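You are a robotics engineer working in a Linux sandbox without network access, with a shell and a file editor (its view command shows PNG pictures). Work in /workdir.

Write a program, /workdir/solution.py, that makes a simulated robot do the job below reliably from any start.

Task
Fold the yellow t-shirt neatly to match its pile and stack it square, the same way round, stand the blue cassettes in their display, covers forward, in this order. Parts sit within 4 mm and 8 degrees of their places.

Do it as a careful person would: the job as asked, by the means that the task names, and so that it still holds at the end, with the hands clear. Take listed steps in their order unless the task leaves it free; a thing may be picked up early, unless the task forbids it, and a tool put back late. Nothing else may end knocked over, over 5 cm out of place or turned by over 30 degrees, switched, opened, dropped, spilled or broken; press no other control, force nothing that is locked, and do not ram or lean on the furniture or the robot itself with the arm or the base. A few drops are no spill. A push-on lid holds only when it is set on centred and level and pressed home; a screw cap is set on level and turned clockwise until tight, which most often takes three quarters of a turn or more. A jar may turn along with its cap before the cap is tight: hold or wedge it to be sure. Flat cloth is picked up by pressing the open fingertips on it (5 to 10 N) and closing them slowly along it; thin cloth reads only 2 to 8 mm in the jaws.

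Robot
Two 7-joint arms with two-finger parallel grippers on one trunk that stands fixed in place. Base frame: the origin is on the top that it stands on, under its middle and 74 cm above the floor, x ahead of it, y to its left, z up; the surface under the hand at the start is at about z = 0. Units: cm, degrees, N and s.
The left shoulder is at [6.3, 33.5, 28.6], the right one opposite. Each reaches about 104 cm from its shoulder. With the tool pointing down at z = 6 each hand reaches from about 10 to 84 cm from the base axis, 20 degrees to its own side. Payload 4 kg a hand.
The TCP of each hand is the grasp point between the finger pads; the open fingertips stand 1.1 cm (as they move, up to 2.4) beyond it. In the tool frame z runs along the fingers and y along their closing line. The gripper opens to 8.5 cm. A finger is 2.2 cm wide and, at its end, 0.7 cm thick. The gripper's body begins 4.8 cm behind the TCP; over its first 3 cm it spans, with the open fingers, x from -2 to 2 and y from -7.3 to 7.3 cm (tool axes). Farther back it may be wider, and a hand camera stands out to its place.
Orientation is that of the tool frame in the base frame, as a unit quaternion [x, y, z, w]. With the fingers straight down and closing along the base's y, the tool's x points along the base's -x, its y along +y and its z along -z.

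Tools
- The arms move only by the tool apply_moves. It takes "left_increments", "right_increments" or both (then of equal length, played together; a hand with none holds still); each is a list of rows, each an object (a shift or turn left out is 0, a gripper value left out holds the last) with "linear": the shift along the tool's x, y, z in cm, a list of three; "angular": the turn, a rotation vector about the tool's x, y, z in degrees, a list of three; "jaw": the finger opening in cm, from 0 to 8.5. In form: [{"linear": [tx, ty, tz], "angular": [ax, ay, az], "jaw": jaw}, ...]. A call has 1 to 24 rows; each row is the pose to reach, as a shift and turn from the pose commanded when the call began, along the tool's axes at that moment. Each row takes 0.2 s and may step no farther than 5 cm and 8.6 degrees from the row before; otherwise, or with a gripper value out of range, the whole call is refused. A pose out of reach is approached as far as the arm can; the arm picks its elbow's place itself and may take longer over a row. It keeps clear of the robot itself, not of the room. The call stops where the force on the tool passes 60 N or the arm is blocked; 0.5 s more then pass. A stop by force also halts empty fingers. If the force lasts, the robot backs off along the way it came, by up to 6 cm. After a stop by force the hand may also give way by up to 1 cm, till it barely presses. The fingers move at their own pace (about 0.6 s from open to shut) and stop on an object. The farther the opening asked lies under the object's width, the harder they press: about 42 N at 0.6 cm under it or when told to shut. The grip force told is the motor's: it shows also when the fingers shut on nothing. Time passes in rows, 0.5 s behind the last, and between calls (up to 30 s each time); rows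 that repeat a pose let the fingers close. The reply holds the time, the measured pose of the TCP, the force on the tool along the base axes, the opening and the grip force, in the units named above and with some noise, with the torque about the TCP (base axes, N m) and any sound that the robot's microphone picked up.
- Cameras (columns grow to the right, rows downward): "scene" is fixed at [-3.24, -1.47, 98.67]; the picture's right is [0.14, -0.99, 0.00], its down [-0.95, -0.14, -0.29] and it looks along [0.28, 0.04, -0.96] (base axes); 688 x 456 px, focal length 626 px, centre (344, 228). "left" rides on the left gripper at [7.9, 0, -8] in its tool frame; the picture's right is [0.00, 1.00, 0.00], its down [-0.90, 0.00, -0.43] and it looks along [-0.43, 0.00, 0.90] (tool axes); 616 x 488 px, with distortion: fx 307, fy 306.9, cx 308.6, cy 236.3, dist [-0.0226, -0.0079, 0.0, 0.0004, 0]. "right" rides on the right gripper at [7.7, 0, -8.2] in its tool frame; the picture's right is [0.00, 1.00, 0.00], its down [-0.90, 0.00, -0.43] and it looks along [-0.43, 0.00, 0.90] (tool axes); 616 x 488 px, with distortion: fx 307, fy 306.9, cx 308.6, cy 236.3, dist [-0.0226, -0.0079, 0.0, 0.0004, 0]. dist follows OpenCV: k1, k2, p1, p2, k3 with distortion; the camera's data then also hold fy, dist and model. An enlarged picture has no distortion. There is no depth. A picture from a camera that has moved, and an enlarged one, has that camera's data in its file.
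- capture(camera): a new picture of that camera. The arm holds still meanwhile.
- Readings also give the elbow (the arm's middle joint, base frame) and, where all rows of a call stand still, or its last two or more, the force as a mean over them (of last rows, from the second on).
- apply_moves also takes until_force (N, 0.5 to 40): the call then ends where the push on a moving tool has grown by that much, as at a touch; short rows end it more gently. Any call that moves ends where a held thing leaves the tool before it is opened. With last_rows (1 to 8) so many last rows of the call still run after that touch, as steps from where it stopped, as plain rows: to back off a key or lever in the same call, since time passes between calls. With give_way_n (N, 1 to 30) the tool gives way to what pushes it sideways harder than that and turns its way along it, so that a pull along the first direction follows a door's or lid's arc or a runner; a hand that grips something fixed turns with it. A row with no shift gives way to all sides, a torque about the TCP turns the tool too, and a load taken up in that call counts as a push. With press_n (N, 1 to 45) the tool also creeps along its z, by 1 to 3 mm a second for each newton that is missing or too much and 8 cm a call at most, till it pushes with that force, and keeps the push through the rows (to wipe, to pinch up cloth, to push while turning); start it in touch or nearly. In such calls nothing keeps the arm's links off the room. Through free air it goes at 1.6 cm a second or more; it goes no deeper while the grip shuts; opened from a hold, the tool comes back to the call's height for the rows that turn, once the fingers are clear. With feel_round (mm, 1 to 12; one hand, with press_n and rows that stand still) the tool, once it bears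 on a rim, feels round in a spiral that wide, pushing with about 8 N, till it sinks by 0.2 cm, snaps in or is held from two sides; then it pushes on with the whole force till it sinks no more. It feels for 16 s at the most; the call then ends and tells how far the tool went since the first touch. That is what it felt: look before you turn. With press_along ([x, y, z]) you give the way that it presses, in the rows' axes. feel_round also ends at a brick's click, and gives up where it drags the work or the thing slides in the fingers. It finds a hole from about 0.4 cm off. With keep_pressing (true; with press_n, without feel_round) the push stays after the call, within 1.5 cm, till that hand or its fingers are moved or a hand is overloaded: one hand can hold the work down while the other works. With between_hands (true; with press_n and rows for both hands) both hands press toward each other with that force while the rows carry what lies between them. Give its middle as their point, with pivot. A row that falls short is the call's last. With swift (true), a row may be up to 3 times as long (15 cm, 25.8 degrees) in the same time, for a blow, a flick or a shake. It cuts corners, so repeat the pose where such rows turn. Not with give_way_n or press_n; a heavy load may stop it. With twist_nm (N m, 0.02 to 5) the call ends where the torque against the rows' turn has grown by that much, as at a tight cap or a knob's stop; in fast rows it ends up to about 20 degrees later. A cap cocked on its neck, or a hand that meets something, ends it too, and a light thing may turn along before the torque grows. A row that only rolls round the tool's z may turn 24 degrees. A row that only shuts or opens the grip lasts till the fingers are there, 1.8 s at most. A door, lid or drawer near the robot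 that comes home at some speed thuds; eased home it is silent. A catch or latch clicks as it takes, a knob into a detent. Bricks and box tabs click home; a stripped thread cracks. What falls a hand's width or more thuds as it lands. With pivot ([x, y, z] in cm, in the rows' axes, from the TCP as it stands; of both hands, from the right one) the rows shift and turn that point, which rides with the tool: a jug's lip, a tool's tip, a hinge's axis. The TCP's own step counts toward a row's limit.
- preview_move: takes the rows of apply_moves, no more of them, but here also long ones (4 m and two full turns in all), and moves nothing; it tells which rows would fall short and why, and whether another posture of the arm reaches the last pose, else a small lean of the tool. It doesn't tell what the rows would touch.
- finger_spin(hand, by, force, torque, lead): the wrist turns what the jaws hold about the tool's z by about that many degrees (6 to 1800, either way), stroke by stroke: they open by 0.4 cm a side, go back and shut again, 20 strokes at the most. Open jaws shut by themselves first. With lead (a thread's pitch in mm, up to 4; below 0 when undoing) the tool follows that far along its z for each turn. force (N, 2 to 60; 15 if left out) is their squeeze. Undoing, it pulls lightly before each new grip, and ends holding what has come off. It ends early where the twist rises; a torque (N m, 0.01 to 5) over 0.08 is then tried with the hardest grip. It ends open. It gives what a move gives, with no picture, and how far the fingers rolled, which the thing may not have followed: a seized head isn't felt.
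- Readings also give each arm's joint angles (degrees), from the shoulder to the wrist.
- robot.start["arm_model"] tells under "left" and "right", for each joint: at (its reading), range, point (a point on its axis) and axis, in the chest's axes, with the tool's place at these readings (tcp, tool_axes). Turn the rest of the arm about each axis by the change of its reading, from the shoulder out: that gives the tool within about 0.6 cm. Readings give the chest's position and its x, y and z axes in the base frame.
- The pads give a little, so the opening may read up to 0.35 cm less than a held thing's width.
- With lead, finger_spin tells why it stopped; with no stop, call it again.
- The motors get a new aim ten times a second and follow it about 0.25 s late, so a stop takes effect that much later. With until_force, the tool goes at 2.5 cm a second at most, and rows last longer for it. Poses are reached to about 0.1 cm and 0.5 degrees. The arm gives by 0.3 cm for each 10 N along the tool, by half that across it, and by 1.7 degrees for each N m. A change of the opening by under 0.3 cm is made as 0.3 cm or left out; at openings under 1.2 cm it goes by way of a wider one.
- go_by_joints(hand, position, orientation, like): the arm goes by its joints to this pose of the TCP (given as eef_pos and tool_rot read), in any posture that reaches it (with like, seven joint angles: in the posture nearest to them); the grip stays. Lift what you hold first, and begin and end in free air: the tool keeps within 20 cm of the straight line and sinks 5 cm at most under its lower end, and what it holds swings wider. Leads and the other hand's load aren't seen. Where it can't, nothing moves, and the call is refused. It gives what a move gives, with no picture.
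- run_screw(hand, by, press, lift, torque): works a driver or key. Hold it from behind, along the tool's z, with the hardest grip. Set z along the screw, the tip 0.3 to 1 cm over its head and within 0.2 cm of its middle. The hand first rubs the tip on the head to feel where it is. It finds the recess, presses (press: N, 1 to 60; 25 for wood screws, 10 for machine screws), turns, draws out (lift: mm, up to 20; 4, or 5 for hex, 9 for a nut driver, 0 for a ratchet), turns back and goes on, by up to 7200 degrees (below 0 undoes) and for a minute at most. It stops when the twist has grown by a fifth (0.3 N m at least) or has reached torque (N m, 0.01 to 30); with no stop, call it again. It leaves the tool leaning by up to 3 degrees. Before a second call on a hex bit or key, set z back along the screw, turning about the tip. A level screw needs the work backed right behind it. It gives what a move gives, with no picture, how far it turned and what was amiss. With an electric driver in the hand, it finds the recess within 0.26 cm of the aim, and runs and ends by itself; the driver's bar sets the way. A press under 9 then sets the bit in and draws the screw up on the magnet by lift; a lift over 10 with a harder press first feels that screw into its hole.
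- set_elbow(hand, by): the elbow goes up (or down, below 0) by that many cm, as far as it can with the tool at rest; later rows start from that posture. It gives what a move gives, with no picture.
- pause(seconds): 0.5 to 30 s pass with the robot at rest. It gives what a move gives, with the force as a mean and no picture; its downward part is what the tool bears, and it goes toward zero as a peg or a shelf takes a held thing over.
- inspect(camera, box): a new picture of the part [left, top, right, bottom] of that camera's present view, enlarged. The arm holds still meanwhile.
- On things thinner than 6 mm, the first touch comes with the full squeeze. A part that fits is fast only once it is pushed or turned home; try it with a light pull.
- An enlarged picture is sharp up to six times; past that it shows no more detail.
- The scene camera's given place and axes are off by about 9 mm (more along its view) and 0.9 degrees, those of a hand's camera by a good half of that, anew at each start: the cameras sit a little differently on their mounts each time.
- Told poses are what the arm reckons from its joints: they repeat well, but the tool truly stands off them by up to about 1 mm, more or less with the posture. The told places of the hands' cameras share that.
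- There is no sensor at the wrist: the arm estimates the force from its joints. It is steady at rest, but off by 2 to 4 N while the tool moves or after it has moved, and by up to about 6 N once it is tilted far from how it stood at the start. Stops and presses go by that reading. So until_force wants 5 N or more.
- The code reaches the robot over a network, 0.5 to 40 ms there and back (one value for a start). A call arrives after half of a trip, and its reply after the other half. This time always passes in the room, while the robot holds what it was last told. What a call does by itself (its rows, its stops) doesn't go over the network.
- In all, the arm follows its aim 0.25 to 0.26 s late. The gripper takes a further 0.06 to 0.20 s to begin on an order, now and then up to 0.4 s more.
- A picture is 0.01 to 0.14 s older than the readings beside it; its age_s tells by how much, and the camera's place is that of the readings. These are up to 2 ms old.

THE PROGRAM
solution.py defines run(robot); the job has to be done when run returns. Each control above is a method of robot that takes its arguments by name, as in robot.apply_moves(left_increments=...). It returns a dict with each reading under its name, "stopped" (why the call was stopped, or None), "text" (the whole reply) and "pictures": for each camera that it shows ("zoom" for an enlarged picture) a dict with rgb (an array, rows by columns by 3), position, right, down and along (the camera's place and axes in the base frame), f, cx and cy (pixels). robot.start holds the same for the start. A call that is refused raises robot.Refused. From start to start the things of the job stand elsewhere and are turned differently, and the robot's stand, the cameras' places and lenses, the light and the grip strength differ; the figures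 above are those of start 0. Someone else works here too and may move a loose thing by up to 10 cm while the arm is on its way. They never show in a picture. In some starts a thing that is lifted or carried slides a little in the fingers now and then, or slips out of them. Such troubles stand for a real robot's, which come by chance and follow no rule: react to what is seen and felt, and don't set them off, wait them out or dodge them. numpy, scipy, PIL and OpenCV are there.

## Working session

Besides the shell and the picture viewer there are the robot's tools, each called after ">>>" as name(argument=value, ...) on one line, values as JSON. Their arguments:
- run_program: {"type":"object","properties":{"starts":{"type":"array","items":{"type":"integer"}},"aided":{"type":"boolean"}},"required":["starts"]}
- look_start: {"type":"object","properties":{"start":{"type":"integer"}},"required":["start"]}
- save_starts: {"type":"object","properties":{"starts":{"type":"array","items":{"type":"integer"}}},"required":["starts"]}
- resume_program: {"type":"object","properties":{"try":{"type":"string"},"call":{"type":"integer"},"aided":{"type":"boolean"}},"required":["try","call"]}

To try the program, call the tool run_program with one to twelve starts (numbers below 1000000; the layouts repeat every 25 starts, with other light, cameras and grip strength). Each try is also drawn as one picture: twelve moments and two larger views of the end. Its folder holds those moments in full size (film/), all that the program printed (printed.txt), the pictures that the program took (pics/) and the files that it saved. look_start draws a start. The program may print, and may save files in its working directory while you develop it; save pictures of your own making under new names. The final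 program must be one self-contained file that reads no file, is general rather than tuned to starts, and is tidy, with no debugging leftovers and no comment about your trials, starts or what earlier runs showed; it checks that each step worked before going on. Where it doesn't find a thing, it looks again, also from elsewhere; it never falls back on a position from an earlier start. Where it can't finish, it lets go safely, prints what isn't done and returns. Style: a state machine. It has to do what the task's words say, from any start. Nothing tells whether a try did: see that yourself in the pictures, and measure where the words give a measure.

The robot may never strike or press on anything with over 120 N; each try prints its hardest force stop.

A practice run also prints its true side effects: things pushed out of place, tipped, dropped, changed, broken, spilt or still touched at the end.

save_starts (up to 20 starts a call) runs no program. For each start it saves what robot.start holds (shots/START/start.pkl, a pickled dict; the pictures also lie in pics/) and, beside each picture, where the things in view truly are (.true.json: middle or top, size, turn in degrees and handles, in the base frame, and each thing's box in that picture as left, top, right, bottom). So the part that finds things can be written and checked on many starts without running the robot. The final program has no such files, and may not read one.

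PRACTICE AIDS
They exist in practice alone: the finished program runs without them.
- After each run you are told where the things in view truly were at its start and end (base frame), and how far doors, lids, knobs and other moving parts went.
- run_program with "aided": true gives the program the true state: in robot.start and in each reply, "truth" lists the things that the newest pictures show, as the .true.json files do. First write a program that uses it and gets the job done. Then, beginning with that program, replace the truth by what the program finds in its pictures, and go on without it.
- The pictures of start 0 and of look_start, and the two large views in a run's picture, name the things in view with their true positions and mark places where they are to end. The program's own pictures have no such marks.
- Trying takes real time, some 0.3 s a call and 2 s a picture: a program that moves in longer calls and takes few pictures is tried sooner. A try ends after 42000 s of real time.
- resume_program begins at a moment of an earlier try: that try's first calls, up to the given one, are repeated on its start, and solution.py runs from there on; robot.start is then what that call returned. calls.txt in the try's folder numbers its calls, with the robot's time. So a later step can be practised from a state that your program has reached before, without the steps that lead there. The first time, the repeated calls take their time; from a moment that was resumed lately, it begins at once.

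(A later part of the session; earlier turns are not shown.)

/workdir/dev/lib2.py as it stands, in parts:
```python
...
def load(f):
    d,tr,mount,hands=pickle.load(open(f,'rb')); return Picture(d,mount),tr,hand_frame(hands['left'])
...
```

```bash
cd /workdir; cat dev/job2.py dev/tape.py dev/cam.py
```

```text
    # ---- the cassettes

    def see_stand(self, picture):
        """Follows the stand in this picture, with the cassettes in it. False if it is not where it was."""
        clear = picture.clear
        for k in self.filled:
            place = self.stand @ seat(k)
            faces = picture.covered(place, CASSETTE_CORNERS) > picture.covered(place, CASSETTE_CORNERS[1::2] * [1.1, 1.5, 1])
            picture.clear = picture.clear & ~faces
        empty = [line for line in stand_lines(self.filled) if line in stand_lines([])]
        stand, met = fit(picture, edge_samples(empty or stand_lines(self.filled)), self.stand,
                         [0.5, 0.5, 0.02, 0, 0, 1], (5, 3, 2, 2))
        picture.clear = clear
        note('stand', round(met, 2), difference(self.stand, stand))
        if met > 0.7:
            self.stand = levelled(stand)
        return met > 0.7

    def locate_stand(self):
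        """Looks for the stand, first where it was. Returns the picture that shows it."""
        for x, y in [self.stand[:2, 3] + 3 * self.stand[:2, 0]] + STAND_VIEWS:
            picture = self.look((x, y, 8), 32, -90)
            if self.see_stand(picture):
                return picture
            for filled in [self.filled] + [list(range(count)) for count in range(5)]:
                stand = find_stand(picture, filled)
                if stand is not None:
                    self.stand = levelled(stand)
                    return picture
        raise Trouble("the display is not to be seen")

    def survey_cassettes(self):
        """Sees which pockets are filled and where the other cassettes are, and picks the next one."""
        picture = self.locate_stand()
        places = [self.stand @ seat(k) for k in range(len(POCKETS))]
        labels = [search(picture, LABEL_LINES, [up_by @ place for up_by in (np.eye(4), frame([0, 0, POCKET_DEPTH]))],
                         (0.5, 0.7), 0.1)[0] for place in places]
        self.filled = [k for k, (score, _) in enumerate(labels) if score > 0.65]
        self.seated &= set(self.filled)
        loose = [facing(picture, labels[k][1]) for k in self.filled if k not in self.seated]
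        if len(self.filled) == len(POCKETS) and not loose:
            self.undone.pop()
            return None
        for view in [None] + STAND_VIEWS:
            if not loose:
                picture = picture if view is None else self.look((*view, 8), 32, -90)
                loose = [cassette for cassette in find_spines(picture, [places[k] for k in self.filled])
                         if (abs(difference(self.stand, cassette)[:2]) > [8.4, 6.4]).any()]
        note('survey', self.filled, [difference(np.eye(4), c)[[0, 1, 2, 5]] for c in loose])
        if not loose:
            return self.seek_fallen
        self.cassette = max(loose, key=lambda c: c[1, 3] + 20 * min(
            [4] + [norm(c[:3, 3] - other[:3, 3]) for other in loose if other is not c]))
        return self.take_cassette

    def top(self):
        """The height of the highest thing in the stand."""
        return max([POCKETS[-1][1]] + [seat(k)[2, 3] + CASSETTE_HALF[2] for k in self.filled])

    def take_cassette(self):
        """Grips the cassette by its faces from above, once a close look shows it still there."""
        for _ in range(4):
            self.travel(back(spine_grip(self.cassette), GRIP_DEPTH + 3.5), self.top() + 3, jaw=3.4)
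            cassette = near_spine(self.arms.picture(self.mount), self.cassette, (1.5, 1.2, 1.0), (np.eye(4), TURNED))
            if cassette is None:
                raise Trouble("the cassette is no longer there")
            moved, self.cassette = abs(difference(self.cassette, cassette)), cassette
            if (moved < [0.7, 0.5, 1.5, 5, 5, 3]).all():
                break
        else:
            raise Trouble("the cassette's place is unclear")
        for k in self.filled:
            if stands_in(self.stand @ seat(k), cassette):
                self.seated.add(k)
                return self.survey_cassettes
        self.filled = [k for k in self.filled if norm(difference(self.stand @ seat(k), cassette)[:2]) > 1.5]
        self.left(back(spine_grip(cassette), GRIP_DEPTH + 1))
        if self.touch(spine_grip(cassette), 8):
            raise Trouble("the fingers met something beside the cassette")
        if abs(self.jaw(1.2) - 2 * CASSETTE_HALF[1]) > 0.3:
            raise Trouble("the fingers did not shut on the cassette")
        self.held = in_jaws(np.linalg.inv(self.hand()) @ cassette)
        return self.insert_cassette

    def see_held(self):
        """Measures how the cassette sits in the fingers. Returns the picture, with the cassette masked."""
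        picture, hand = self.arms.picture(self.mount), self.hand()
        cassette = near_spine(picture, hand @ in_jaws(self.held) @ frame([0, 0, -0.5]), (1.8, 0.4, 1.25))
        if cassette is None or self.arms.width("left") < 1.4:
            raise Trouble("the cassette is not rightly in the fingers")
        self.held = np.linalg.inv(hand) @ cassette
        note('held', difference(np.eye(4), self.held))
        picture.clear = picture.clear & (1 - picture.covered(cassette, CASSETTE_CORNERS * [1.03, 1.15, 1]))
        return picture

    def carrying(self, cassette):
        """The hand pose that brings the held cassette to this frame."""
        return frame_pose(cassette @ np.linalg.inv(self.held), LEFT_AZIMUTH)

    def insert_cassette(self):
        """Carries the cassette to the first empty pocket, sights both there, and works it in till it stands."""
        if self.held[0, 0] < 0:
            return self.put_down
        pocket = min(set(range(len(POCKETS))) - set(self.filled))
        for side in (-1) ** np.arange(pocket, pocket + 3):
            clearance = self.top() + 1.2 + CASSETTE_HALF[2] - seat(pocket)[2, 3]
            beside = self.carrying(self.stand @ frame([-4.2 if pocket < 2 else 4.2, 0, clearance]) @ seat(pocket))
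            self.travel(beside, beside[2])
            picture = self.see_held()
            if not self.see_stand(picture) or not pocket_empty(picture, self.stand, pocket):
                raise Trouble("the empty pocket is not where it was")
            place = self.stand @ seat(pocket)
            self.travel(up(self.carrying(place), POCKET_DEPTH + 1.2), beside[2])
            self.see_held()
            way = [self.carrying(place @ step) for step in entry(side)]
            self.left(way[0])
            if self.arms.play({"left": [(step, None) for step in way[1:]]}, until_force=16):
                self.touch(up(way[-1], -1.1), step=0.4)
            self.see_held()
            note('down', difference(place, self.hand() @ self.held))
            if stands_in(place, self.hand() @ self.held):
                self.filled.append(pocket)
                self.seated.add(pocket)
                self.release()
                return self.survey_cassettes
        raise Trouble("the cassette does not go into its pocket")

    def release(self):
        self.held = None
        self.jaw(min(8.5, max(2.8, self.arms.width("left") + 1.1)))
        self.left(back(self.arms.at["left"], 5))

    def put_down(self):
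        """Stands a cassette that is still held on the free table, to be gripped anew, and draws the hand up."""
        held = self.held is not None and self.arms.width("left") > 1.4
        if held:
            self.cassette = frame([*next(self.free_spots), CASSETTE_HALF[2]])
            spot = self.carrying(self.cassette)
            self.travel(up(spot, 2.5), self.top() + 7)
            self.touch(up(spot, -2))
        self.release()
        return self.take_cassette if held else self.survey_cassettes

    def seek_fallen(self):
        for cam, slant in ((-90, 0), (-180, 25), (0, 20), (-90, 30)):
            self.look((38, -19, 2), 28, cam, slant)
        return None

    def clear_hands(self):
        """Opens both hands and takes them up and away from the things."""
        for hand, rest in (("right", PARKED), ("left", pose((34, 10), 30, -30))):
            at = self.arms.at[hand]
            self.arms.go({hand: [up(at, max(0, 22 - at[2])), rest]}, jaw=4)


def run(robot):
    Job(robot).run()


# ---------------------------------------------------------------- the stand and the cassettes
# The stand's frame lies on the table under its middle, with x toward its front. A cassette's frame
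# lies in its middle, with y toward its cover and z toward its spine.

BOARD_TOP = 0.9
POCKETS = [(6.3 - 4.2 * k, 3.05 + 1.61 * k) for k in range(4)]      # x of the middle, z of the rim
POCKET_HALF, POCKET_DEPTH = (0.98, 5.59), 1.55
STAND_CORNERS = [(x + dx, y, top) for x, z in POCKETS for dx in (-2.1, 2.1) for y in (-6.4, 6.4) for top in (BOARD_TOP, z)]
CASSETTE_HALF = np.array([5.45, 0.85, 3.5])
CASSETTE_CORNERS = np.array(list(itertools.product((-1, 1), repeat=3))) * CASSETTE_HALF
LABEL_HALF = (5.16, 0.70)
LABEL_LINES = rectangle(0, 0, 3.5, *LABEL_HALF, 1)
STRIPE_LINES = [Line(0, 0.405, 3.5, 4.6, 1, -1), Line(0, 0.578, 3.5, 4.6, 1, 1)]
FAR_SPINE, NEAR_SPINE = edge_samples(LABEL_LINES[:3]), edge_samples(LABEL_LINES[:3] + STRIPE_LINES)
TURNED = frame([0, 0, 0], 180)
GRIP_DEPTH, GRIP_LEAN = 2.8, 8      # of the fingertips under a cassette's spine; of the hand along it
LEFT_AZIMUTH = -55              # the way in which the left arm reaches to the display


def seat(pocket):
    """The frame of a cassette that stands in a pocket, in the stand's frame."""
    x, rim = POCKETS[pocket]
    return frame([x, 0, rim - POCKET_DEPTH + CASSETTE_HALF[2]], -90)


def entry(side):
    """The way into a pocket, in the seat's frame: one end dips and feels across for the pocket,
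    slides up to the pocket's end, and then the other end comes down."""
    way = [(0.45, 0.35, -0.5, 7), (0.45, 0.35, 0, 7), (0.45, 0.35, 0.2, 7), (0.45, 0.2, 0.22, 7), (0.45, 0.07, 0.24, 7),
           (0.45, -0.07, 0.26, 7), (0.45, -0.2, 0.28, 7), (0.45, -0.35, 0.3, 7), (0.45, -0.35, 0.32, 7), (0.45, -0.1, 0.4, 7),
           (0.45, 0.1, 0.5, 7), (0.2, 0.1, 0.6, 7), (-0.15, 0, 0.7, 7), (-0.15, 0, 0.75, 7), (-0.2, 0, 0.85, 5),
           (-0.2, 0, 1, 2.5), (0.05, 0, 1.1, 0), (0.22, 0, 1.15, 0), (0.08, 0, 1.2, 0)]
    corner = CASSETTE_HALF * [1, 0, 1]
    return [frame(np.array([along, side * across, POCKET_DEPTH - depth]) - corner, 0, -tilt) @ frame(corner)
            for along, across, depth, tilt in way]


def stand_lines(filled):
    """The rims of the empty pockets and the labels in the filled ones."""
    return [line for k, (x, rim) in enumerate(POCKETS) for line in (
        rectangle(x, 0, seat(k)[2, 3] + CASSETTE_HALF[2], *LABEL_HALF[::-1], 1) if k in filled
        else rectangle(x, 0, rim, *POCKET_HALF, -1))]


def wood(picture):
    return ((abs(picture.red - 0.23) < 0.15) & (abs(picture.warm - 0.1) < 0.17)).astype(np.uint8)


def find_stand(picture, filled, heights=(0,)):
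    """The stand's frame as it seems in one picture, or None."""
    brown = cv2.morphologyEx(wood(picture) & (picture.shade > 3.7), cv2.MORPH_OPEN, np.ones((3, 3), np.uint8)) & picture.clear
    count, parts, sizes, _ = cv2.connectedComponentsWithStats(cv2.dilate(brown, np.ones((25, 25), np.uint8)))
    if count < 2:
        return None
    brown &= parts == 1 + sizes[1:, cv2.CC_STAT_AREA].argmax()
    x, y, _ = picture.on_level(np.argwhere(brown).mean(axis=0)[::-1], 5.0)
    lines = stand_lines(filled)
    found = search(picture, lines, [frame([x, y, z], yaw) for yaw in range(-48, 49, 4) for z in heights], (7, 6), keep=3)
    _, stand = max(found[:30], key=lambda pair: pair[0] - 1.5 * (
        brown > picture.covered(pair[1], STAND_CORNERS)).sum() / brown.sum())
    stand, met = fit(picture, edge_samples(lines), stand, [1, 1, 1, 1, 1, 2] if len(heights) > 1 else [1, 1, 0.1, 0, 0, 2])
    return stand if met > 0.5 else None


def pocket_empty(picture, stand, pocket):
    x, rim = POCKETS[pocket]
    met = fit(picture, edge_samples(rectangle(x, 0, rim, *POCKET_HALF, -1)), stand, [0.05, 0.05, 0, 0, 0, 0], (2,))[1]
    note('empty', met)
    return met > 0.5


def stands_in(place, cassette):
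    return (abs(difference(place, cassette)) < [0.6, 0.7, 0.35, 5, 3, 5]).all()


def along_spine(y):
    return [(x, y, CASSETTE_HALF[2]) for x in np.linspace(-4.8, 4.8, 20)]


def facing(picture, cassette):
    """The cassette's frame, turned if need be so that the label's blue stripe lies on the side of y."""
    sides = [np.median(picture.values(picture.warm, cassette, along_spine(y))) for y in (-0.5, 0.5)]
    return cassette if sides[1] <= sides[0] else cassette @ TURNED


def far_spine(picture, guess, height_slack):
    """The frame of a level cassette seen from afar near the guess, or None: a white label in a dark border."""
    cassette, met = fit(picture, FAR_SPINE, facing(picture, guess), [1, 1, height_slack, 0, 0, 2], (4, 3, 2))
    margin, border = ([picture.values(picture.shade, cassette, along_spine(y)) for y in ys]
                      for ys in ((-0.6, -0.5, -0.4), (-0.9, -0.8)))
    margin, border = np.max(margin, axis=0), np.min(border, axis=0)
    white = (np.percentile(margin, 15) > picture.table_shade and np.percentile(margin - border, 15) > 0.08
             and -0.19 < np.median(picture.values(picture.red, cassette, along_spine(-0.4))) < 0.08)
    note('far', round(met, 2), white, difference(guess, cassette))
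    return cassette if met > 0.86 and white and norm(difference(guess, cassette)[:3]) < 1.5 else None


def find_spines(picture, known):
    """The frames of the cassettes that stand upright on the board or the table, apart from the known ones."""
    x, y, _ = picture.on_level((picture.lens[0, 2], picture.lens[1, 2] / 2), 7.5)
    guesses = [frame([x, y, floor + CASSETTE_HALF[2]], yaw) for yaw in range(-90, 90, 3) for floor in (BOARD_TOP, 0)]
    found = []
    for score, guess in search(picture, LABEL_LINES, guesses, (28, 28), 0.18, keep=5):
        if score > 0.6 and all((abs(difference(other, guess)[:2]) > [8, 1.5]).any() for other in known + found):
            cassette = far_spine(picture, guess, 0.5)
            found += [] if cassette is None else [cassette]
    return found


def near_spine(picture, guess, half, turns=(np.eye(4),)):
    """The frame of a cassette seen from close by within `half` of the guess, perhaps tipped toward one end; or None."""
    clear = picture.clear
    picture.clear = clear | picture.covered(guess, CASSETTE_CORNERS[1::2] * [1.4, 1.5, 1])
    guesses = [guess @ frame([0, 0, z], yaw, pitch) for z in np.arange(-half[2], half[2] + 0.01, 0.25)
               for yaw in (-2, 0, 2) for pitch in range(-15, 16, 3)]
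    fits = [fit(picture, NEAR_SPINE, cassette @ turn, [1, 0.5, 1, 0, 5, 1], (5, 4, 3, 2))
            for _, cassette in search(picture, LABEL_LINES, guesses, half[:2], 0.1)[:5] for turn in turns]
    picture.clear = clear
    cassette, met = max(fits, key=lambda pair: pair[1])
    note('spine', round(met, 2), difference(guess, cassette))
    return cassette if met > 0.8 and (abs(difference(guess, cassette)[:3]) < np.add(half, 0.7)).all() else None


def levelled(thing):
    return frame([*thing[:2, 3], 0], heading(thing[:2, 0]))


def spine_grip(cassette):
    """The hand pose that holds a cassette by its faces from the spine's side."""
    grips = [frame_pose(cassette @ turn @ frame([0, 0, CASSETTE_HALF[2] - GRIP_DEPTH], 0, -GRIP_LEAN), LEFT_AZIMUTH)
             for turn in (np.eye(4), TURNED)]
    return grips[0] if abs(grips[0][3] - LEFT_AZIMUTH) < 150 else grips[1]


def in_jaws(held):
    """A cassette's frame in the hand's, as the flat jaws force it: midway between them and parallel to them."""
    along = held[:3, 0] * [1, 0, 1] / norm(held[[0, 2], 0])
    across = np.array([0, np.sign(held[1, 1]), 0])
    squared = frame(held[:3, 3] * [1, 0, 1])
    squared[:3, :3] = np.column_stack([along, across, np.cross(along, across)])
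    return squared


# ---------------------------------------------------------------- pictures

TABLE_TINT = (-0.2, 0.08)       # log red / green and log green / blue of the table under white light
FINGER_SLOPE = 0.03             # the fingers fill a hand's picture below this slope from its axis


class Picture:
    """A hand camera's picture, undistorted and white-balanced; `mount` corrects the camera's told place."""

    def __init__(self, data, mount):
        self.lens = np.array([[data["f"], 0, data["cx"]], [0, data.get("fy", data["f"]), data["cy"]], [0, 0, 1.0]])
        self.rgb = cv2.undistort(np.ascontiguousarray(data["rgb"]), self.lens, np.array(data.get("dist", [0] * 5), float))
        self.told = np.eye(4)
        self.told[:3] = np.column_stack([data["right"], data["down"], data["along"], data["position"]])
        self.place = self.told @ mount
        self.grey = cv2.cvtColor(self.rgb, cv2.COLOR_RGB2GRAY).astype(np.float32)
        self.shade = np.log(cv2.GaussianBlur(self.grey, (0, 0), 0.7) + 20)
        red, green, blue = cv2.split(np.log(cv2.GaussianBlur(self.rgb, (0, 0), 0.8).astype(np.float32) + 8))
        self.red, self.warm = red - green, green - blue
        table = (self.red < -0.03) & (self.warm > 0.03) & (green > 4.2)
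        self.table_shade = np.median(self.shade[table]) if table.any() else 5.0
        if table.mean() > 0.01:
            self.red += TABLE_TINT[0] - np.median(self.red[table])
            self.warm += TABLE_TINT[1] - np.median(self.warm[table])
        self.clear = np.zeros(self.grey.shape, np.uint8)
        self.clear[8:int(data["cy"] + FINGER_SLOPE * data["f"]), 12:-12] = 1

    def matrix(self, thing, place=None):
        return self.lens @ (np.linalg.inv(self.place if place is None else place) @ thing)[:3]

    def pixels(self, thing, points, place=None):
        """Where points given in the frame `thing` show."""
        matrix = self.matrix(thing, place)
        seen = np.asarray(points, float) @ matrix[:, :3].T + matrix[:, 3]
        return seen[..., :2] / np.maximum(seen[..., 2:], 1e-2)

    def values(self, image, thing, points):
        return cv2.remap(image, self.pixels(thing, points)[None].astype(np.float32), None, cv2.INTER_LINEAR)[0]

    def covered(self, thing, corners):
        """The mask of the convex body with these corners."""
        hull = cv2.convexHull(np.clip(self.pixels(thing, corners), -3000, 3000).round().astype(np.int32))
        return cv2.fillConvexPoly(np.zeros_like(self.clear), hull, 1)

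    def on_level(self, pixel, z):
        """The point at which a pixel's ray comes to the height z."""
        ray = self.place[:3, :3] @ np.linalg.solve(self.lens, [*pixel, 1])
        return self.place[:3, 3] + ray * (z - self.place[2, 3]) / ray[2]

    def view(self, image, plane, half, cell):
        """The image laid on the x-y plane of a frame: rows go along x, columns along y."""
        rows, columns = 2 * np.round(np.divide(half, cell)).astype(int) + 1
        cells = np.array([[0, cell, -cell * (rows // 2)], [cell, 0, -cell * (columns // 2)], [0, 0, 0], [0, 0, 1]])
        return cv2.warpPerspective(image, self.matrix(plane) @ cells, (int(columns), int(rows)),
                                   flags=cv2.INTER_LINEAR | cv2.WARP_INVERSE_MAP)


Line = namedtuple("Line", "x y z half axis sign")       # a level edge; it gets brighter along sign * axis


def rectangle(x, y, z, half_x, half_y, sign):
    """The lines of a level rectangle that is brighter (1) or darker (-1) than what lies round it."""
    return ([Line(x + side * half_x, y, z, half_y * 0.85, 0, -side * sign) for side in (-1, 1)]
            + [Line(x, y + side * half_y, z, half_x * 0.85, 1, -side * sign) for side in (-1, 1)])


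def search(picture, lines, guesses, half, cell=0.15, keep=1):
    """Slides a pattern of lines up to `half` along the x and y of each guessed frame.
    Returns the `keep` best (score, frame) for each guess, the best of all first."""
    margin = np.array([max(abs(line[k]) + line.half * (line.axis != k) for line in lines) for k in (0, 1)]) + 2 * cell
    inner = np.round(np.divide(half, cell)).astype(int)
    weights = np.sqrt([line.half for line in lines])
    found = []
    for guess in guesses:
        slopes, score = {}, 0
        for z in {line.z for line in lines}:
            view, clear = (picture.view(image, guess @ frame([0, 0, z]), half + margin, cell)
                           for image in (picture.shade, picture.clear))
            slope = [cv2.Sobel(view, -1, axis, 1 - axis) * clear for axis in (0, 1)]
            slopes[z] = slope / np.sqrt(slope[0] ** 2 + slope[1] ** 2 + 0.3)
        for line, weight in zip(lines, weights / weights.sum()):
            count = 2 * int(line.half / cell) + 1
            mean = cv2.blur(slopes[line.z][line.axis], (1, count) if line.axis else (count, 1))
            row, column = np.array(mean.shape) // 2 - inner + np.round(np.divide(line[:2], cell)).astype(int)
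            score = score + weight * np.clip(line.sign * mean[row:, column:][:2 * inner[0] + 1, :2 * inner[1] + 1], -0.2, 1)
        for _ in range(keep):
            peak = np.unravel_index(score.argmax(), score.shape)
            found.append((float(score[peak]), guess @ frame([*(peak - inner) * cell, 0])))
            cv2.circle(score, (int(peak[1]), int(peak[0])), int(1.5 / cell), -9, -1)
    return sorted(found, key=lambda pair: -pair[0])


def edge_samples(lines):
    """Points along the lines, each with its line's direction and the way across it to the brighter side."""
    return np.array([(line[:3] + s * np.eye(3)[1 - line.axis], np.eye(3)[1 - line.axis], line.sign * np.eye(3)[line.axis])
                     for line in lines for s in np.linspace(-line.half, line.half, 6 + int(1.5 * line.half))])


def edges_near(picture, thing, samples, reach):
    """For each sample, the picture's edge within `reach` pixels: its place, its normal, whether there is one."""
    points, along, across = samples.transpose(1, 0, 2)
    at = picture.pixels(thing, points)
    normal = (picture.pixels(thing, points + 0.1 * along) - at)[:, ::-1] * [1, -1]
    normal *= np.sign((normal * (picture.pixels(thing, points + 0.1 * across) - at)).sum(1, keepdims=True))
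    normal /= np.linalg.norm(normal, axis=1, keepdims=True) + 1e-9
    steps = np.arange(-reach - 1, reach + 1.1, 0.5)
    grid = at[:, None] + steps[:, None] * normal[:, None]
    profile = np.mean([cv2.remap(picture.grey, (grid + side * normal[:, None, ::-1] * [1, -1]).astype(np.float32), None,
                                 cv2.INTER_LINEAR) for side in (-1, 0, 1)], axis=0)
    slope = profile[:, 3:] - profile[:, :-3]
    peak = slope[:, 1:-1].argmax(axis=1) + 1
    before, top, after = (slope[np.arange(len(at)), peak + k] for k in (-1, 0, 1))
    there = (top > 0.05 * (profile.mean(axis=1) + 20)) & (top >= before) & (top >= after)
    offset = steps[peak] + 0.75 + 0.25 * (before - after) / np.minimum(before - 2 * top + after, -1e-6)
    return at + offset[:, None] * normal, normal, there & (picture.values(picture.clear, thing, points) > 0)


def fit_edges(views, thing, slack, mount_slack=np.zeros(6), reaches=(4, 3, 2, 2)):
    """Moves a thing, by about `slack` along and about its own axes, till its edges lie on those of the pictures.
    A view is a picture, the samples of the edges, and where the thing seems to be in it.
    Returns the thing's frame, the camera's mount, and the share of the samples in sight that met an edge."""
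    pictures, samples, seeming = zip(*views)
    slack = np.concatenate([slack, mount_slack])
    free = np.flatnonzero(slack)
    mount = np.linalg.inv(pictures[0].told) @ pictures[0].place
    values = np.zeros(len(free))

    def solution(values):
        change = np.zeros(12)
        change[free] = values * slack[free]
        return thing @ shifted(change[:6]), mount @ shifted(change[6:])

    def misses(values):
        moved, mounted = solution(values)
        return np.concatenate([((p.pixels(moved, s[there, 0], p.told @ mounted) - at[there]) * normal[there]).sum(1)
                               for p, s, (at, normal, there) in zip(pictures, samples, edges)] + [0.3 * values])

    for reach in reaches:
        edges = [edges_near(*view, reach) for view in zip(pictures, seeming, samples)]
        values = least_squares(misses, values, loss="soft_l1" if reach == reaches[0] else "cauchy",
                               f_scale=0.5, max_nfev=15).x
        moved, mounted = solution(values)
        seeming = [p.place @ np.linalg.inv(p.told @ mounted) @ moved for p in pictures]
    in_sight = sum(p.values(p.clear, where, s[:, 0]).sum() for p, where, s in zip(pictures, seeming, samples))
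    return moved, mounted, (abs(misses(values)[:-len(free)]) < 0.9).sum() / max(in_sight, 12)


def fit(picture, samples, thing, slack, reaches=(4, 3, 2, 2)):
    """The same in one picture: the thing's frame and the share met."""
    return fit_edges([(picture, samples, thing)], thing, slack, reaches=reaches)[::2]
```

```bash
cd /workdir; for s in 26 11; do echo == $s; grep -n -v '^  \.\|^  pic' runs/021_start$s/log.txt | cut -c1-220 | head -90; done
```

```text
== 26
1:V {}
2:STATE prepare
18:calibrated 7 0.8885844748858448 [-0.29 -0.28 -0.46 -0.1  -0.41  0.16] [ 23.38 -19.71   0.     0.     0.    -2.79]
19:STATE survey_pile
22:pile [ 42.63  53.36 166.76] [18.53 22.67  0.36]
23:STATE survey_shirt
29:body [ 18.94  24.3  -28.4 ] [14.99 22.49  3.3 ] 0.0
30:hem 6.2
31:STATE open_shirt
32:open True False [35.7  9.4] []
36:layers 1 4 [0.4]
40:second [20.5 24. ]
43:layers 1 4 [0.32]
44:STATE stretch_shirt
47:span 47.95931979369934 False
49:STATE survey_shirt
53:body [ 23.64  26.79 -19.86] [20.63 30.89 16.3 ] 0.0
54:hem 4.9
55:face 8.560000000000002 0.0 0 18.605713926744397
56:panel False [35.   12.8  71.31] 28.713759767748982
57:STATE spread_shirt
60:layers 1 4 [0.32, 0.27]
63:span 28.6 False
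66:STATE survey_shirt
72:body [ 7.98 10.71 11.32] [31.42 44.37  0.35] 48.24000000000001
73:STATE fold_first_side
77:layers 2 5 [0.36, 0.4]
80:STATE survey_strip
86:strip [ 31.53  36.6  -87.85] [23.13 43.39  0.39  1.1   7.27] [25.14 -4.86] [[-11.9, -11.6, -11.6, -12.3, -12.6], [11.8, 11.4, 11.1, 18.1, 12.7]]
87:STATE fold_second_side
91:layers 2 5 [0.44, 0.44]
93:STATE survey_strip
97:strip [ 30.29  36.66 -90.48] [17.22 43.71  1.12  0.21  1.24] [25.04 -1.08] [[-8.7, -8.8, -8.5, -8.4, -8.6], [8.9, 8.6, 8.1, 8.6, 9.6]]
98:STATE stack_shirt
104:layers 4 7 [0.71, 0.8]
107:TROUBLE a hand fell short of its goal
108:STATE let_go
112:STATE survey_shirt
118:body [14.75  6.88 35.06] [16.46 22.83  4.96] 0.0
119:hem 6.2
120:STATE open_shirt
121:open False False [30.7 23.4] [array([21.,  5.])]
125:layers 1 4 [0.4]
131:second [29.7 31.2]
134:layers 1 4 [0.84]
135:STATE stretch_shirt
138:span 46.432657257890405 True
140:STATE survey_shirt
146:body [ 15.11  34.73 -49.26] [14.43 35.53  2.95] 0.0
147:hem 6.2
148:STATE open_shirt
149:open False True [36.3  6.6] [array([21.44, 37.86]), array([46.56, 31.14])]
150:second [24.3 39.6]
153:layers 1 4 [0.36, 0.27]
154:STATE stretch_shirt
157:span 40.76934896452525 True
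159:STATE survey_shirt
165:body [18.87 24.87 -3.49] [25.24 34.5   2.74] 0.0
166:hem 6.2
167:STATE open_shirt
168:open False False [22.7 10.6] [array([23.32, 37.83]), array([54.23, 29.55])]
172:layers 1 4 [0.4]
178:second [35.9 16.6]
181:layers 1 4 [0.27]
182:STATE stretch_shirt
185:span 41.35356604962044 True
187:STATE survey_shirt
193:body [ 17.63  38.19 -58.07] [11.11 36.69 17.21] 0.0
194:hem 6.2
195:STATE open_shirt
196:open False True [16.9 10.6] [array([21.44, 37.86]), array([46.56, 31.14])]
197:second [49.1 33.6]
200:layers 1 4 [0.36, 0.36]
201:STATE stretch_shirt
204:span 42.168229447646425 True
== 11
1:V {'drop': 'left'}
2:STATE prepare
18:calibrated 7 0.9761248852157943 [-0.52  0.15 -0.72 -0.51  0.38  0.54] [ 24.72 -20.69   0.     0.     0.     6.41]
19:STATE survey_pile
24:pile [  31.75   58.52 -176.73] [18.49 22.53  0.31]
25:STATE survey_shirt
29:body [ 20.17  25.97 -30.2 ] [14.34 21.82  3.38] 0.0
30:hem 6.2
31:STATE open_shirt
32:open True False [34.1  9.4] []
36:layers 1 4 [0.36]
40:second [22.1 30.6]
43:layers 1 4 [0.29]
44:STATE stretch_shirt
47:TROUBLE forced drop
48:STATE let_go
52:STATE survey_shirt
58:body [18.24  4.9  58.24] [10.4  33.51  4.62] 0.0
59:hem 6.2
60:STATE open_shirt
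61:open False False [44.5 27.8] [array([21.,  5.])]
65:layers 1 4 [0.43]
71:second [31.3 22.6]
74:layers 1 4 [0.76]
75:STATE stretch_shirt
78:span 48.6 False
80:STATE survey_shirt
86:body [ 16.7   39.18 -62.51] [ 9.95 36.04 20.14] 2.7600000000000007
87:hem 6.2
88:STATE open_shirt
89:open False True [34.9  8.2] [array([21.44, 37.86]), array([46.56, 31.14])]
90:second [21.5 40. ]
93:layers 1 4 [0.36, 0.4]
94:STATE stretch_shirt
97:span 42.43919815540321 True
99:STATE survey_shirt
105:body [ 18.6   28.57 -21.43] [26.71 32.08  1.62] 0.0
106:hem 2.1
107:panel False [28.   11.   63.09] 30.053286010018937
108:STATE turn_shirt
111:layers 1 4 [0.72, 0.23]
115:STATE survey_shirt
121:body [ 18.2   23.18 -11.44] [32.15 33.09  6.9 ] 0.08000000000000002
122:hem 5.0
123:panel False [32.2   3.6  79.48] 28.478764018124103
124:STATE spread_shirt
127:layers 1 4 [0.76, 0.36]
130:span 28.59999999999999 False
133:STATE survey_shirt
139:body [ 8.45  9.88 10.08] [31.52 43.91  0.6 ] 46.16000000000001
140:STATE fold_first_side
144:layers 2 5 [0.43, 0.43]
147:STATE survey_strip
153:strip [ 31.98  37.01 -86.78] [24.25 43.41  0.74  1.77  7.04] [24.27 -5.08] [[-12.8, -11.9, -12.4, -13.2, -13.5], [12.5, 12.0, 11.2, 18.2, 13.7]]
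154:STATE fold_second_side
158:layers 2 5 [0.4, 0.4]
160:STATE survey_strip
164:strip [ 28.99  37.07 -88.25] [17.1  43.94  0.83  0.28  0.88] [24.78 -0.6 ] [[-8.7, -8.4, -8.3, -8.6, -8.4], [8.7, 8.4, 8.1, 8.6, 9.3]]
165:STATE stack_shirt
171:layers 4 7 [0.76, 0.76]
174:TROUBLE a hand fell short of its goal
175:STATE let_go
179:TROUBLE a hand fell short of its goal
180:STATE let_go
184:TROUBLE a hand fell short of its goal
185:STATE let_go
189:TROUBLE a hand fell short of its goal
190:STATE let_go
194:TROUBLE a hand fell short of its goal
195:STATE let_go
199:TROUBLE a hand fell short of its goal
200:STATE let_go
204:TROUBLE a hand fell short of its goal
205:STATE let_go
209:TROUBLE a hand fell short of its goal
210:STATE let_go
214:TROUBLE a hand fell short of its goal
215:STATE let_go
219:TROUBLE a hand fell short of its goal
220:STATE let_go
224:TROUBLE a hand fell short of its goal
225:STATE let_go
229:TROUBLE a hand fell short of its goal
230:STATE let_go
```

```bash
cd /workdir; sed -n 98,112p runs/021_start26/log.txt | cut -c1-600; echo; sed -n 165,186p runs/021_start11/log.txt | cut -c1-600; cat dev/mock.py dev/t22.py; python3 -c "
import pickle; print(sorted(pickle.load(open('dev/piles.pkl','rb'))))"
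```

```text
STATE stack_shirt
  . t 172.5 real 3651 l [25.3, 56.0, 40.3, 0.5, 7.6, -0.2] w8.53 e[1, 32, 70]  
  pic 21_stack_shirt
  . t 176.5 real 3667 l [23.5, 15.1, 1.1, -0.3, -3.4, 0.0] w6.99 e[26, 24, 65] r [36.8, 15.0, 1.2, -0.2, -17.4, 0.0] w6.99 e[41, -14, 43]  
  . t 186.2 real 4178 l [23.6, 15.1, 0.5, -0.2, -2.9, -0.1] w0.71 e[26, 23, 64] r [36.4, 15.2, 0.6, -0.3, -17.1, 0.5] w0.8 e[41, -14, 43]  
  . t 187.1 real 4218 l [23.5, 15.3, 1.0, -0.6, -3.3, 0.5] w0.71 e[26, 23, 65] r [36.6, 14.9, 0.8, -0.5, -17.2, -0.2] w0.8 e[41, -14, 43]  
layers 4 7 [0.71, 0.8]
  . t 192.5 real 4420 l [20.6, 65.6, 29.0, -103.9, -26.6, 6.5] w0.67 e[16, 40, 69] r [17.2, 52.7, 28.9, -104.1, -18.8, 41.8] w0.76 e[22, 0, 49]  
  . t 195.5 real 4784 l [40.3, 60.7, 6.7, -103.9, 28.8, -7.1] w0.67 e[7, 60, 61] r [36.4, 47.9, 7.6, -104.0, 33.4, 20.5] w0.76 e[5, 9, 35]  EARLY right hand out of reach, approached as far as the arm can: row 10 (row 10: the arm would meet the other arm; short by 1.2 cm and 3.0 degrees
TROUBLE a hand fell short of its goal
STATE let_go
  . t 196.8 real 4862 l [40.5, 60.6, 6.6, -103.9, 28.8, -7.1] w3.99 e[7, 60, 61]  
  . t 200.7 real 5044 l [26.1, 55.9, 35.9, 0.2, 0.2, 0.2] w3.97 e[5, 32, 71]  
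  . t 210.4 real 5517 r [20.9, 5.0, 11.5, -35.2, 0.1, -0.0] w2.52 e[0, -10, 63]  
STATE survey_shirt

STATE stack_shirt
  . t 314.6 real 7503 l [14.2, 57.7, 40.2, 0.0, 7.8, 0.1] w8.48 e[-7, 32, 68]  
  pic 33_stack_shirt
  . t 319.0 real 7524 l [23.1, 15.2, 1.0, 2.1, -3.3, 0.1] w7.0 e[26, 24, 65] r [36.1, 15.4, 0.8, 1.7, -17.2, -1.1] w7.0 e[38, -12, 45]  
  . t 330.7 real 7941 l [23.1, 15.1, 0.5, 1.9, -3.3, -0.1] w0.79 e[26, 23, 64] r [36.1, 15.6, 0.7, 1.9, -17.0, -0.6] w0.76 e[38, -12, 45]  
  . t 331.6 real 7972 l [23.1, 15.2, 0.9, 1.4, -3.2, -0.0] w0.76 e[25, 23, 65] r [36.2, 15.4, 1.0, 1.7, -17.1, -0.8] w0.76 e[38, -12, 45]  
layers 4 7 [0.76, 0.76]
  . t 337.3 real 8113 l [7.1, 63.6, 28.9, -86.7, -27.0, -1.3] w0.76 e[10, 38, 70] r [7.8, 50.6, 28.6, -86.7, -27.9, 35.2] w0.72 e[20, 1, 49]  
  . t 340.3 real 8214 l [27.7, 64.9, 6.8, -87.0, 29.8, 1.8] w0.72 e[-5, 56, 62] r [26.0, 51.6, 9.0, -86.6, 20.9, 26.1] w0.72 e[10, 7, 42]  EARLY right hand out of reach, approached as far as the arm can: row 10 (row 10: the arm would meet the other arm; short by 3.1 cm and 8.0 degrees
TROUBLE a hand fell short of its goal
STATE let_go
  . t 341.6 real 8262 l [27.7, 64.9, 6.8, -87.1, 29.9, 1.7] w4.09 e[-5, 57, 62]  
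  . t 345.9 real 8402 l [25.9, 56.0, 36.0, 0.1, 0.3, 0.0] w4.03 e[6, 32, 71]  
  . t 347.9 real 8457 r [25.9, 51.5, 18.2, -86.8, 21.9, 28.6] w0.72 e[9, 5, 47]  EARLY right hand out of reach, approached as far as the arm can: row 3 (row 3: the arm would meet the other arm; short by 1.5 cm and 1.0 degrees)
TROUBLE a hand fell short of its goal
STATE let_go
  . t 348.8 real 8477 l [25.9, 56.0, 36.0, 0.1, 0.3, 0.0] w4.03 e[6, 32, 71]  
  . t 349.6 real 8495 l [25.9, 56.0, 36.0, 0.1, 0.3, 0.0] w4.03 e[6, 32, 71]  
  . t 350.3 real 8517 r [25.9, 51.5, 18.2, -86.8, 21.9, 28.6] w0.72 e[10, 5, 47]  EARLY right hand out of reach, approached as far as the arm can: row 1 (row 1: the arm would meet the other arm; short by 3.5 cm and 2.0 degrees)
TROUBLE a hand fell short of its goal
STATE let_go
  . t 351.2 real 8543 l [25.9, 56.0, 36.0, 0.1, 0.3, 0.0] w4.03 e[6, 32, 71]  
"""Kinematic stand-in for the robot: follows rows by IK, reports joint limits and clearances."""
import sys; sys.path.insert(0,'/workdir/dev')
import numpy as np, pickle
from scipy.spatial.transform import Rotation as Rot
from kin import Arm
def seg(a,b,r,n=8): return [(a+(b-a)*k/(n-1),r) for k in range(n)]
class Mock:
    class Refused(Exception): pass
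    def __init__(s,start=0,verbose=True):
        s.start=pickle.load(open(f'/workdir/shots/{start}/start.pkl','rb'))
        s.arm={h:Arm(h,s.start) for h in('left','right')}; s.q={h:a.at.copy() for h,a in s.arm.items()}
        s.cmd={h:s.arm[h].fk(s.q[h])[:2] for h in s.arm}; s.jaw={h:8.5 for h in s.arm}; s.t=0; s.verbose=verbose; s.n=0; s.bad=[]
    def parts(s,h):
        p,R,P,A=s.arm[h].fk(s.q[h]); T=lambda x,y,z:p+R@np.array([x,y,z]); w=1.5+s.jaw[h]*0.55
        d={'base':seg(P[1]*[1,1,0],P[1],4.7),'upper':seg(P[1],P[3],4.6,12),'fore':seg(P[3],P[5],4.3,10),'wrist':seg(P[5],T(0,0,-11),4.2),
           'vision':seg(T(6,-3,-17),T(6,3,-17),2.5,3),'cam':seg(T(8.3,-1,-9.5),T(8.3,1,-9.5),2.6,2),
           'body':seg(T(0,-w,-6),T(0,w,-6),2.0,4),'fing':seg(T(0,-s.jaw[h]/2-.4,1),T(0,-s.jaw[h]/2-.8,-4),1,3)+seg(T(0,s.jaw[h]/2+.4,1),T(0,s.jaw[h]/2+.8,-4),1,3)}
        return {k:(np.array([c for c,_ in v]),v[0][1]) for k,v in d.items()}
    def clear(s):
        L,R=s.parts('left'),s.parts('right'); out=[]
        D=lambda a,b:np.linalg.norm(a[0][:,None]-b[0][None],axis=2).min()-a[1]-b[1]
        for a in L:
            for b in R: out.append((D(L[a],R[b]),'L.%s-R.%s'%(a,b)))
        pole=(np.array([[-7,0,z] for z in range(0,80,3)],float),3.0); foot=(np.array([[x,0,z] for x in(-4,0,1) for z in(2,6,9)],float),5.0)
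        for n,X in(('L',L),('R',R)):
            for a in('wrist','vision','cam','body','fing'):
                out+=[(D(X[a],X['base']),f'{n}.{a}-base'),(D(X[a],X['upper']),f'{n}.{a}-upper'),(D(X[a],foot),f'{n}.{a}-post')]
                if a!='fing':
                    out.append(((X[a][0][:,2].min()-X[a][1])+(0 if X[a][0][:,0].min()<53 else 50),f'{n}.{a}-table'))
            for a in X: out.append((D(X[a],pole),f'{n}.{a}-pole'))
            if getattr(s,'boxes',None):
                for a in('vision','cam','body','fing'):
                    for nm,(lo,hi) in s.boxes.items():
                        out.append((np.linalg.norm(X[a][0]-np.clip(X[a][0],lo,hi),axis=1).min()-X[a][1],f'{n}.{a}-{nm}'))
        return min(out)
    def reply(s):
        r={'t':round(s.t,1),'stopped':None,'text':'','pictures':{}}
        for h in s.arm:
            p,R=s.cmd[h]; r[h+'_eef_pos']=p.tolist(); r[h+'_tool_rot']=Rot.from_matrix(R).as_quat().tolist(); r[h+'_ft_force']=[0,0,0]
            r[h+'_grip_width']=max(s.jaw[h],0.4); r[h+'_finger_force']=0; r[h+'_joint angles']=s.q[h].round().tolist()
        return r
    def apply_moves(s,left_increments=None,right_increments=None,**kw):
        rows={h:v for h,v in(('left',left_increments),('right',right_increments)) if v}; c0=dict(s.cmd); n=len(next(iter(rows.values()))); s.n+=1
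        assert n<=24 and all(len(v)==n for v in rows.values())
        worst=(99,''); err=(0,'')
        for i in range(n):
            for h,v in rows.items():
                p0,R0=c0[h]; p=p0+R0@np.array(v[i]['linear']); R=R0@Rot.from_rotvec(v[i]['angular'],degrees=True).as_matrix()
                st=np.linalg.norm(p-s.cmd[h][0]); tu=np.degrees(Rot.from_matrix(R@s.cmd[h][1].T).magnitude())
                if not kw.get('swift') and (st>5 or tu>8.6): raise s.Refused(f'{h} row {i} step {st} turn {tu}')
                s.cmd[h]=(p,R); s.jaw[h]=v[i].get('jaw',s.jaw[h]); s.q[h],e=s.arm[h].ik(p,R,s.q[h]); err=max(err,(e,h))
            worst=min(worst,s.clear())
        s.t+=0.2*n+0.5
        if worst[0]<1.5 or err[0]>0.1: s.bad.append((s.n,worst,err))
        if s.verbose: print('  call %d t %.1f rows %d clear %.1f %s'%(s.n,s.t,n,*worst),'IK ERR %.1f %s'%err if err[0]>0.1 else '',*[f'{h[0]}{s.cmd[h][0].round().astype(int).tolist()} q{s.q[h].round().astype(int).tolist()}' for h in rows])
        return s.reply()
    def go_by_joints(s,hand,position,orientation,like):
        R=Rot.from_quat(orientation).as_matrix(); s.q[hand],e=s.arm[hand].ik(position,R,like,200); s.cmd[hand]=(np.array(position),R); s.t+=5
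        if s.verbose: print('  joints',hand,s.q[hand].round(),round(e,2))
        return s.reply()
    def capture(s,camera):
        r=s.reply(); r['pictures']={camera:dict(s.start['pictures'][camera])}; return r
    def pause(s,seconds): s.t+=seconds; r=s.reply(); return r
exec(open('/workdir/dev/lib2.py').read()+''.join(open('/workdir/dev/'+f).read() for f in('job0.py','job1.py','job2.py')))
from mock import Mock
import json
PILES=pickle.load(open("piles.pkl","rb"))
LAYERS={1:0.07,2:0.07,4:0.07}
def job():
    m=Mock(0,False); J=Job(m); J.square_up(); views(J); m.bad=[]; m.n=0; m.t=0; return m,J
def rep(name,m):
    if m.bad: print(name,'t%.0f'%m.t,[(n,'%.1f'%w[0],w[1],'%.1f'%e[0]) for n,w,e in m.bad])
    m.bad=[]; m.n=0; m.t=0
def views(J):
    J.withdraw()
    for v in SHIRT_VIEWS[:2]: J.look(*v)
if __name__=='__main__':
    C=lambda x,y,o:Corner(np.array([x,y],float),o,80,0)
    for diag,first,second in ((False,C(25,7,-120),C(45,32,80)),(False,C(15,15,170),C(34,20,80)),(False,C(48,33,40),C(44,30,80)),(False,C(25,38,100),C(40,26,40)),(False,C(45,-5,-60),C(30,30,80)),
                                   (True,C(25,7,-120),C(47,31,60)),(True,C(41,3,-80),C(21,38,120)),(True,C(20,12,-100),C(47,31,60))):
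        m,J=job(); J.visits['stretch_shirt']=2; J.diagonal=diag; J.ends=[np.array([21.,38]),np.array([47.,31])]
        see_cloth=lambda *a:1; q=[first,second]; lowest_corner=lambda *a:q.pop(0); some_corners=lambda c:[second]
        J.see_shirt=lambda a:[J.look(*v) for v in SHIRT_VIEWS]
        J.open_shirt(); rep(f'open {diag} {first.place}',m); J.stretch_shirt(); views(J); rep('   stretch',m)
    for W,(x,y,yaw,face) in itertools.product((30.5,27),((10,10.6,10,False),(11,12,8,False),(33,7,76,True),(33,7,76,False),(36,9,76,True),(32,5,80,False),(47,15,170,True),(47,15,170,False),(25,10,40,False),(25,10,40,True),(40,10,120,True),(40,10,120,False),(30,38,-90,True),(30,38,-90,False))):
        m,J=job(); J.panel=Panel(frame([x,y,0],yaw),W,0,0); J.face=face
        st=J.spread_shirt if J.hem_grips(face) else J.turn_shirt if J.hem_grips(not face) else None
        if st: st(); views(J)
        rep(f'{W,x,y,yaw,face} {st and st.__name__}',m)
    for x in (10,12.5):
        m,J=job(); J.panel=Panel(frame([x,11,0],10),31,0,0); J.fold_first_side(); views(J); rep('fold1',m)
    sides=lambda *a:np.full((2,5),-12.)
    m,J=job(); J.panel=Panel(frame([33.2,37,0],-90),24,44.5,0); J.fold_second_side(); views(J); rep(f'fold2',m)
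    for c in PILES:
        m,J=job(); pile=Panel(frame([*c[:2],0],c[2]+90)@frame([-11.4,0,0]),18.9,22.9,0)
        J.see_pile=lambda h:J.look((*c[:2],h),48,0); find_packet=lambda c:pile
        J.panel=Panel(frame([30.2,37,0],-90),17.5,44.5,0); J.stack_shirt(); rep(f"stack {c}",m); J.withdraw(); J.look((*c[:2],5),48,0); J.unstack_shirt(); views(J); rep(f"  unstack {c}",m)
    for line,mid,half,z,cams in ((165,(30,5),24,32,(-180,-180)),(92,(58,18),14,22,(-180,0)),(100,(20,13),14,5,(-180,0)),(-10,(33,10),14,22,(-180,0)),(180,(30,16),6.5,28,(-180,-180))):
        for lost in HANDS:
            m,J=job(); J.arms.go(paths(both((32,12),line,15,34,cams),both(mid,line,half,z,cams,inward=(0,17*(half<8)))),jaw=0); m.bad=[]; m.t=0
            J.holds_cloth=lambda h:h!=lost; J.let_go(); views(J); rep(f'let_go {line} {lost}',m)
    J.clear_hands(); rep('clear',m)
[(21, 58, 93, 11), (23, 55, 95, 22), (23, 57, 104, 18), (23, 58, 101, 19), (24, 58, 99, 9), (26, 56, 95, 4), (27, 55, 103, 6), (28, 53, 94, 17), (28, 56, 88, 2), (29, 55, 83, 0), (29, 57, 110, 12), (29, 59, 88, 13), (31, 53, 98, 3), (31, 56, 114, 5), (31, 58, 88, 8), (32, 56, 77, 1), (32, 56, 78, 7), (33, 51, 81, 20), (33, 53, 73, 21), (33, 54, 83, 23), (33, 56, 82, 16), (33, 57, 83, 10), (33, 58, 88, 14), (34, 57, 93, 15)]
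```

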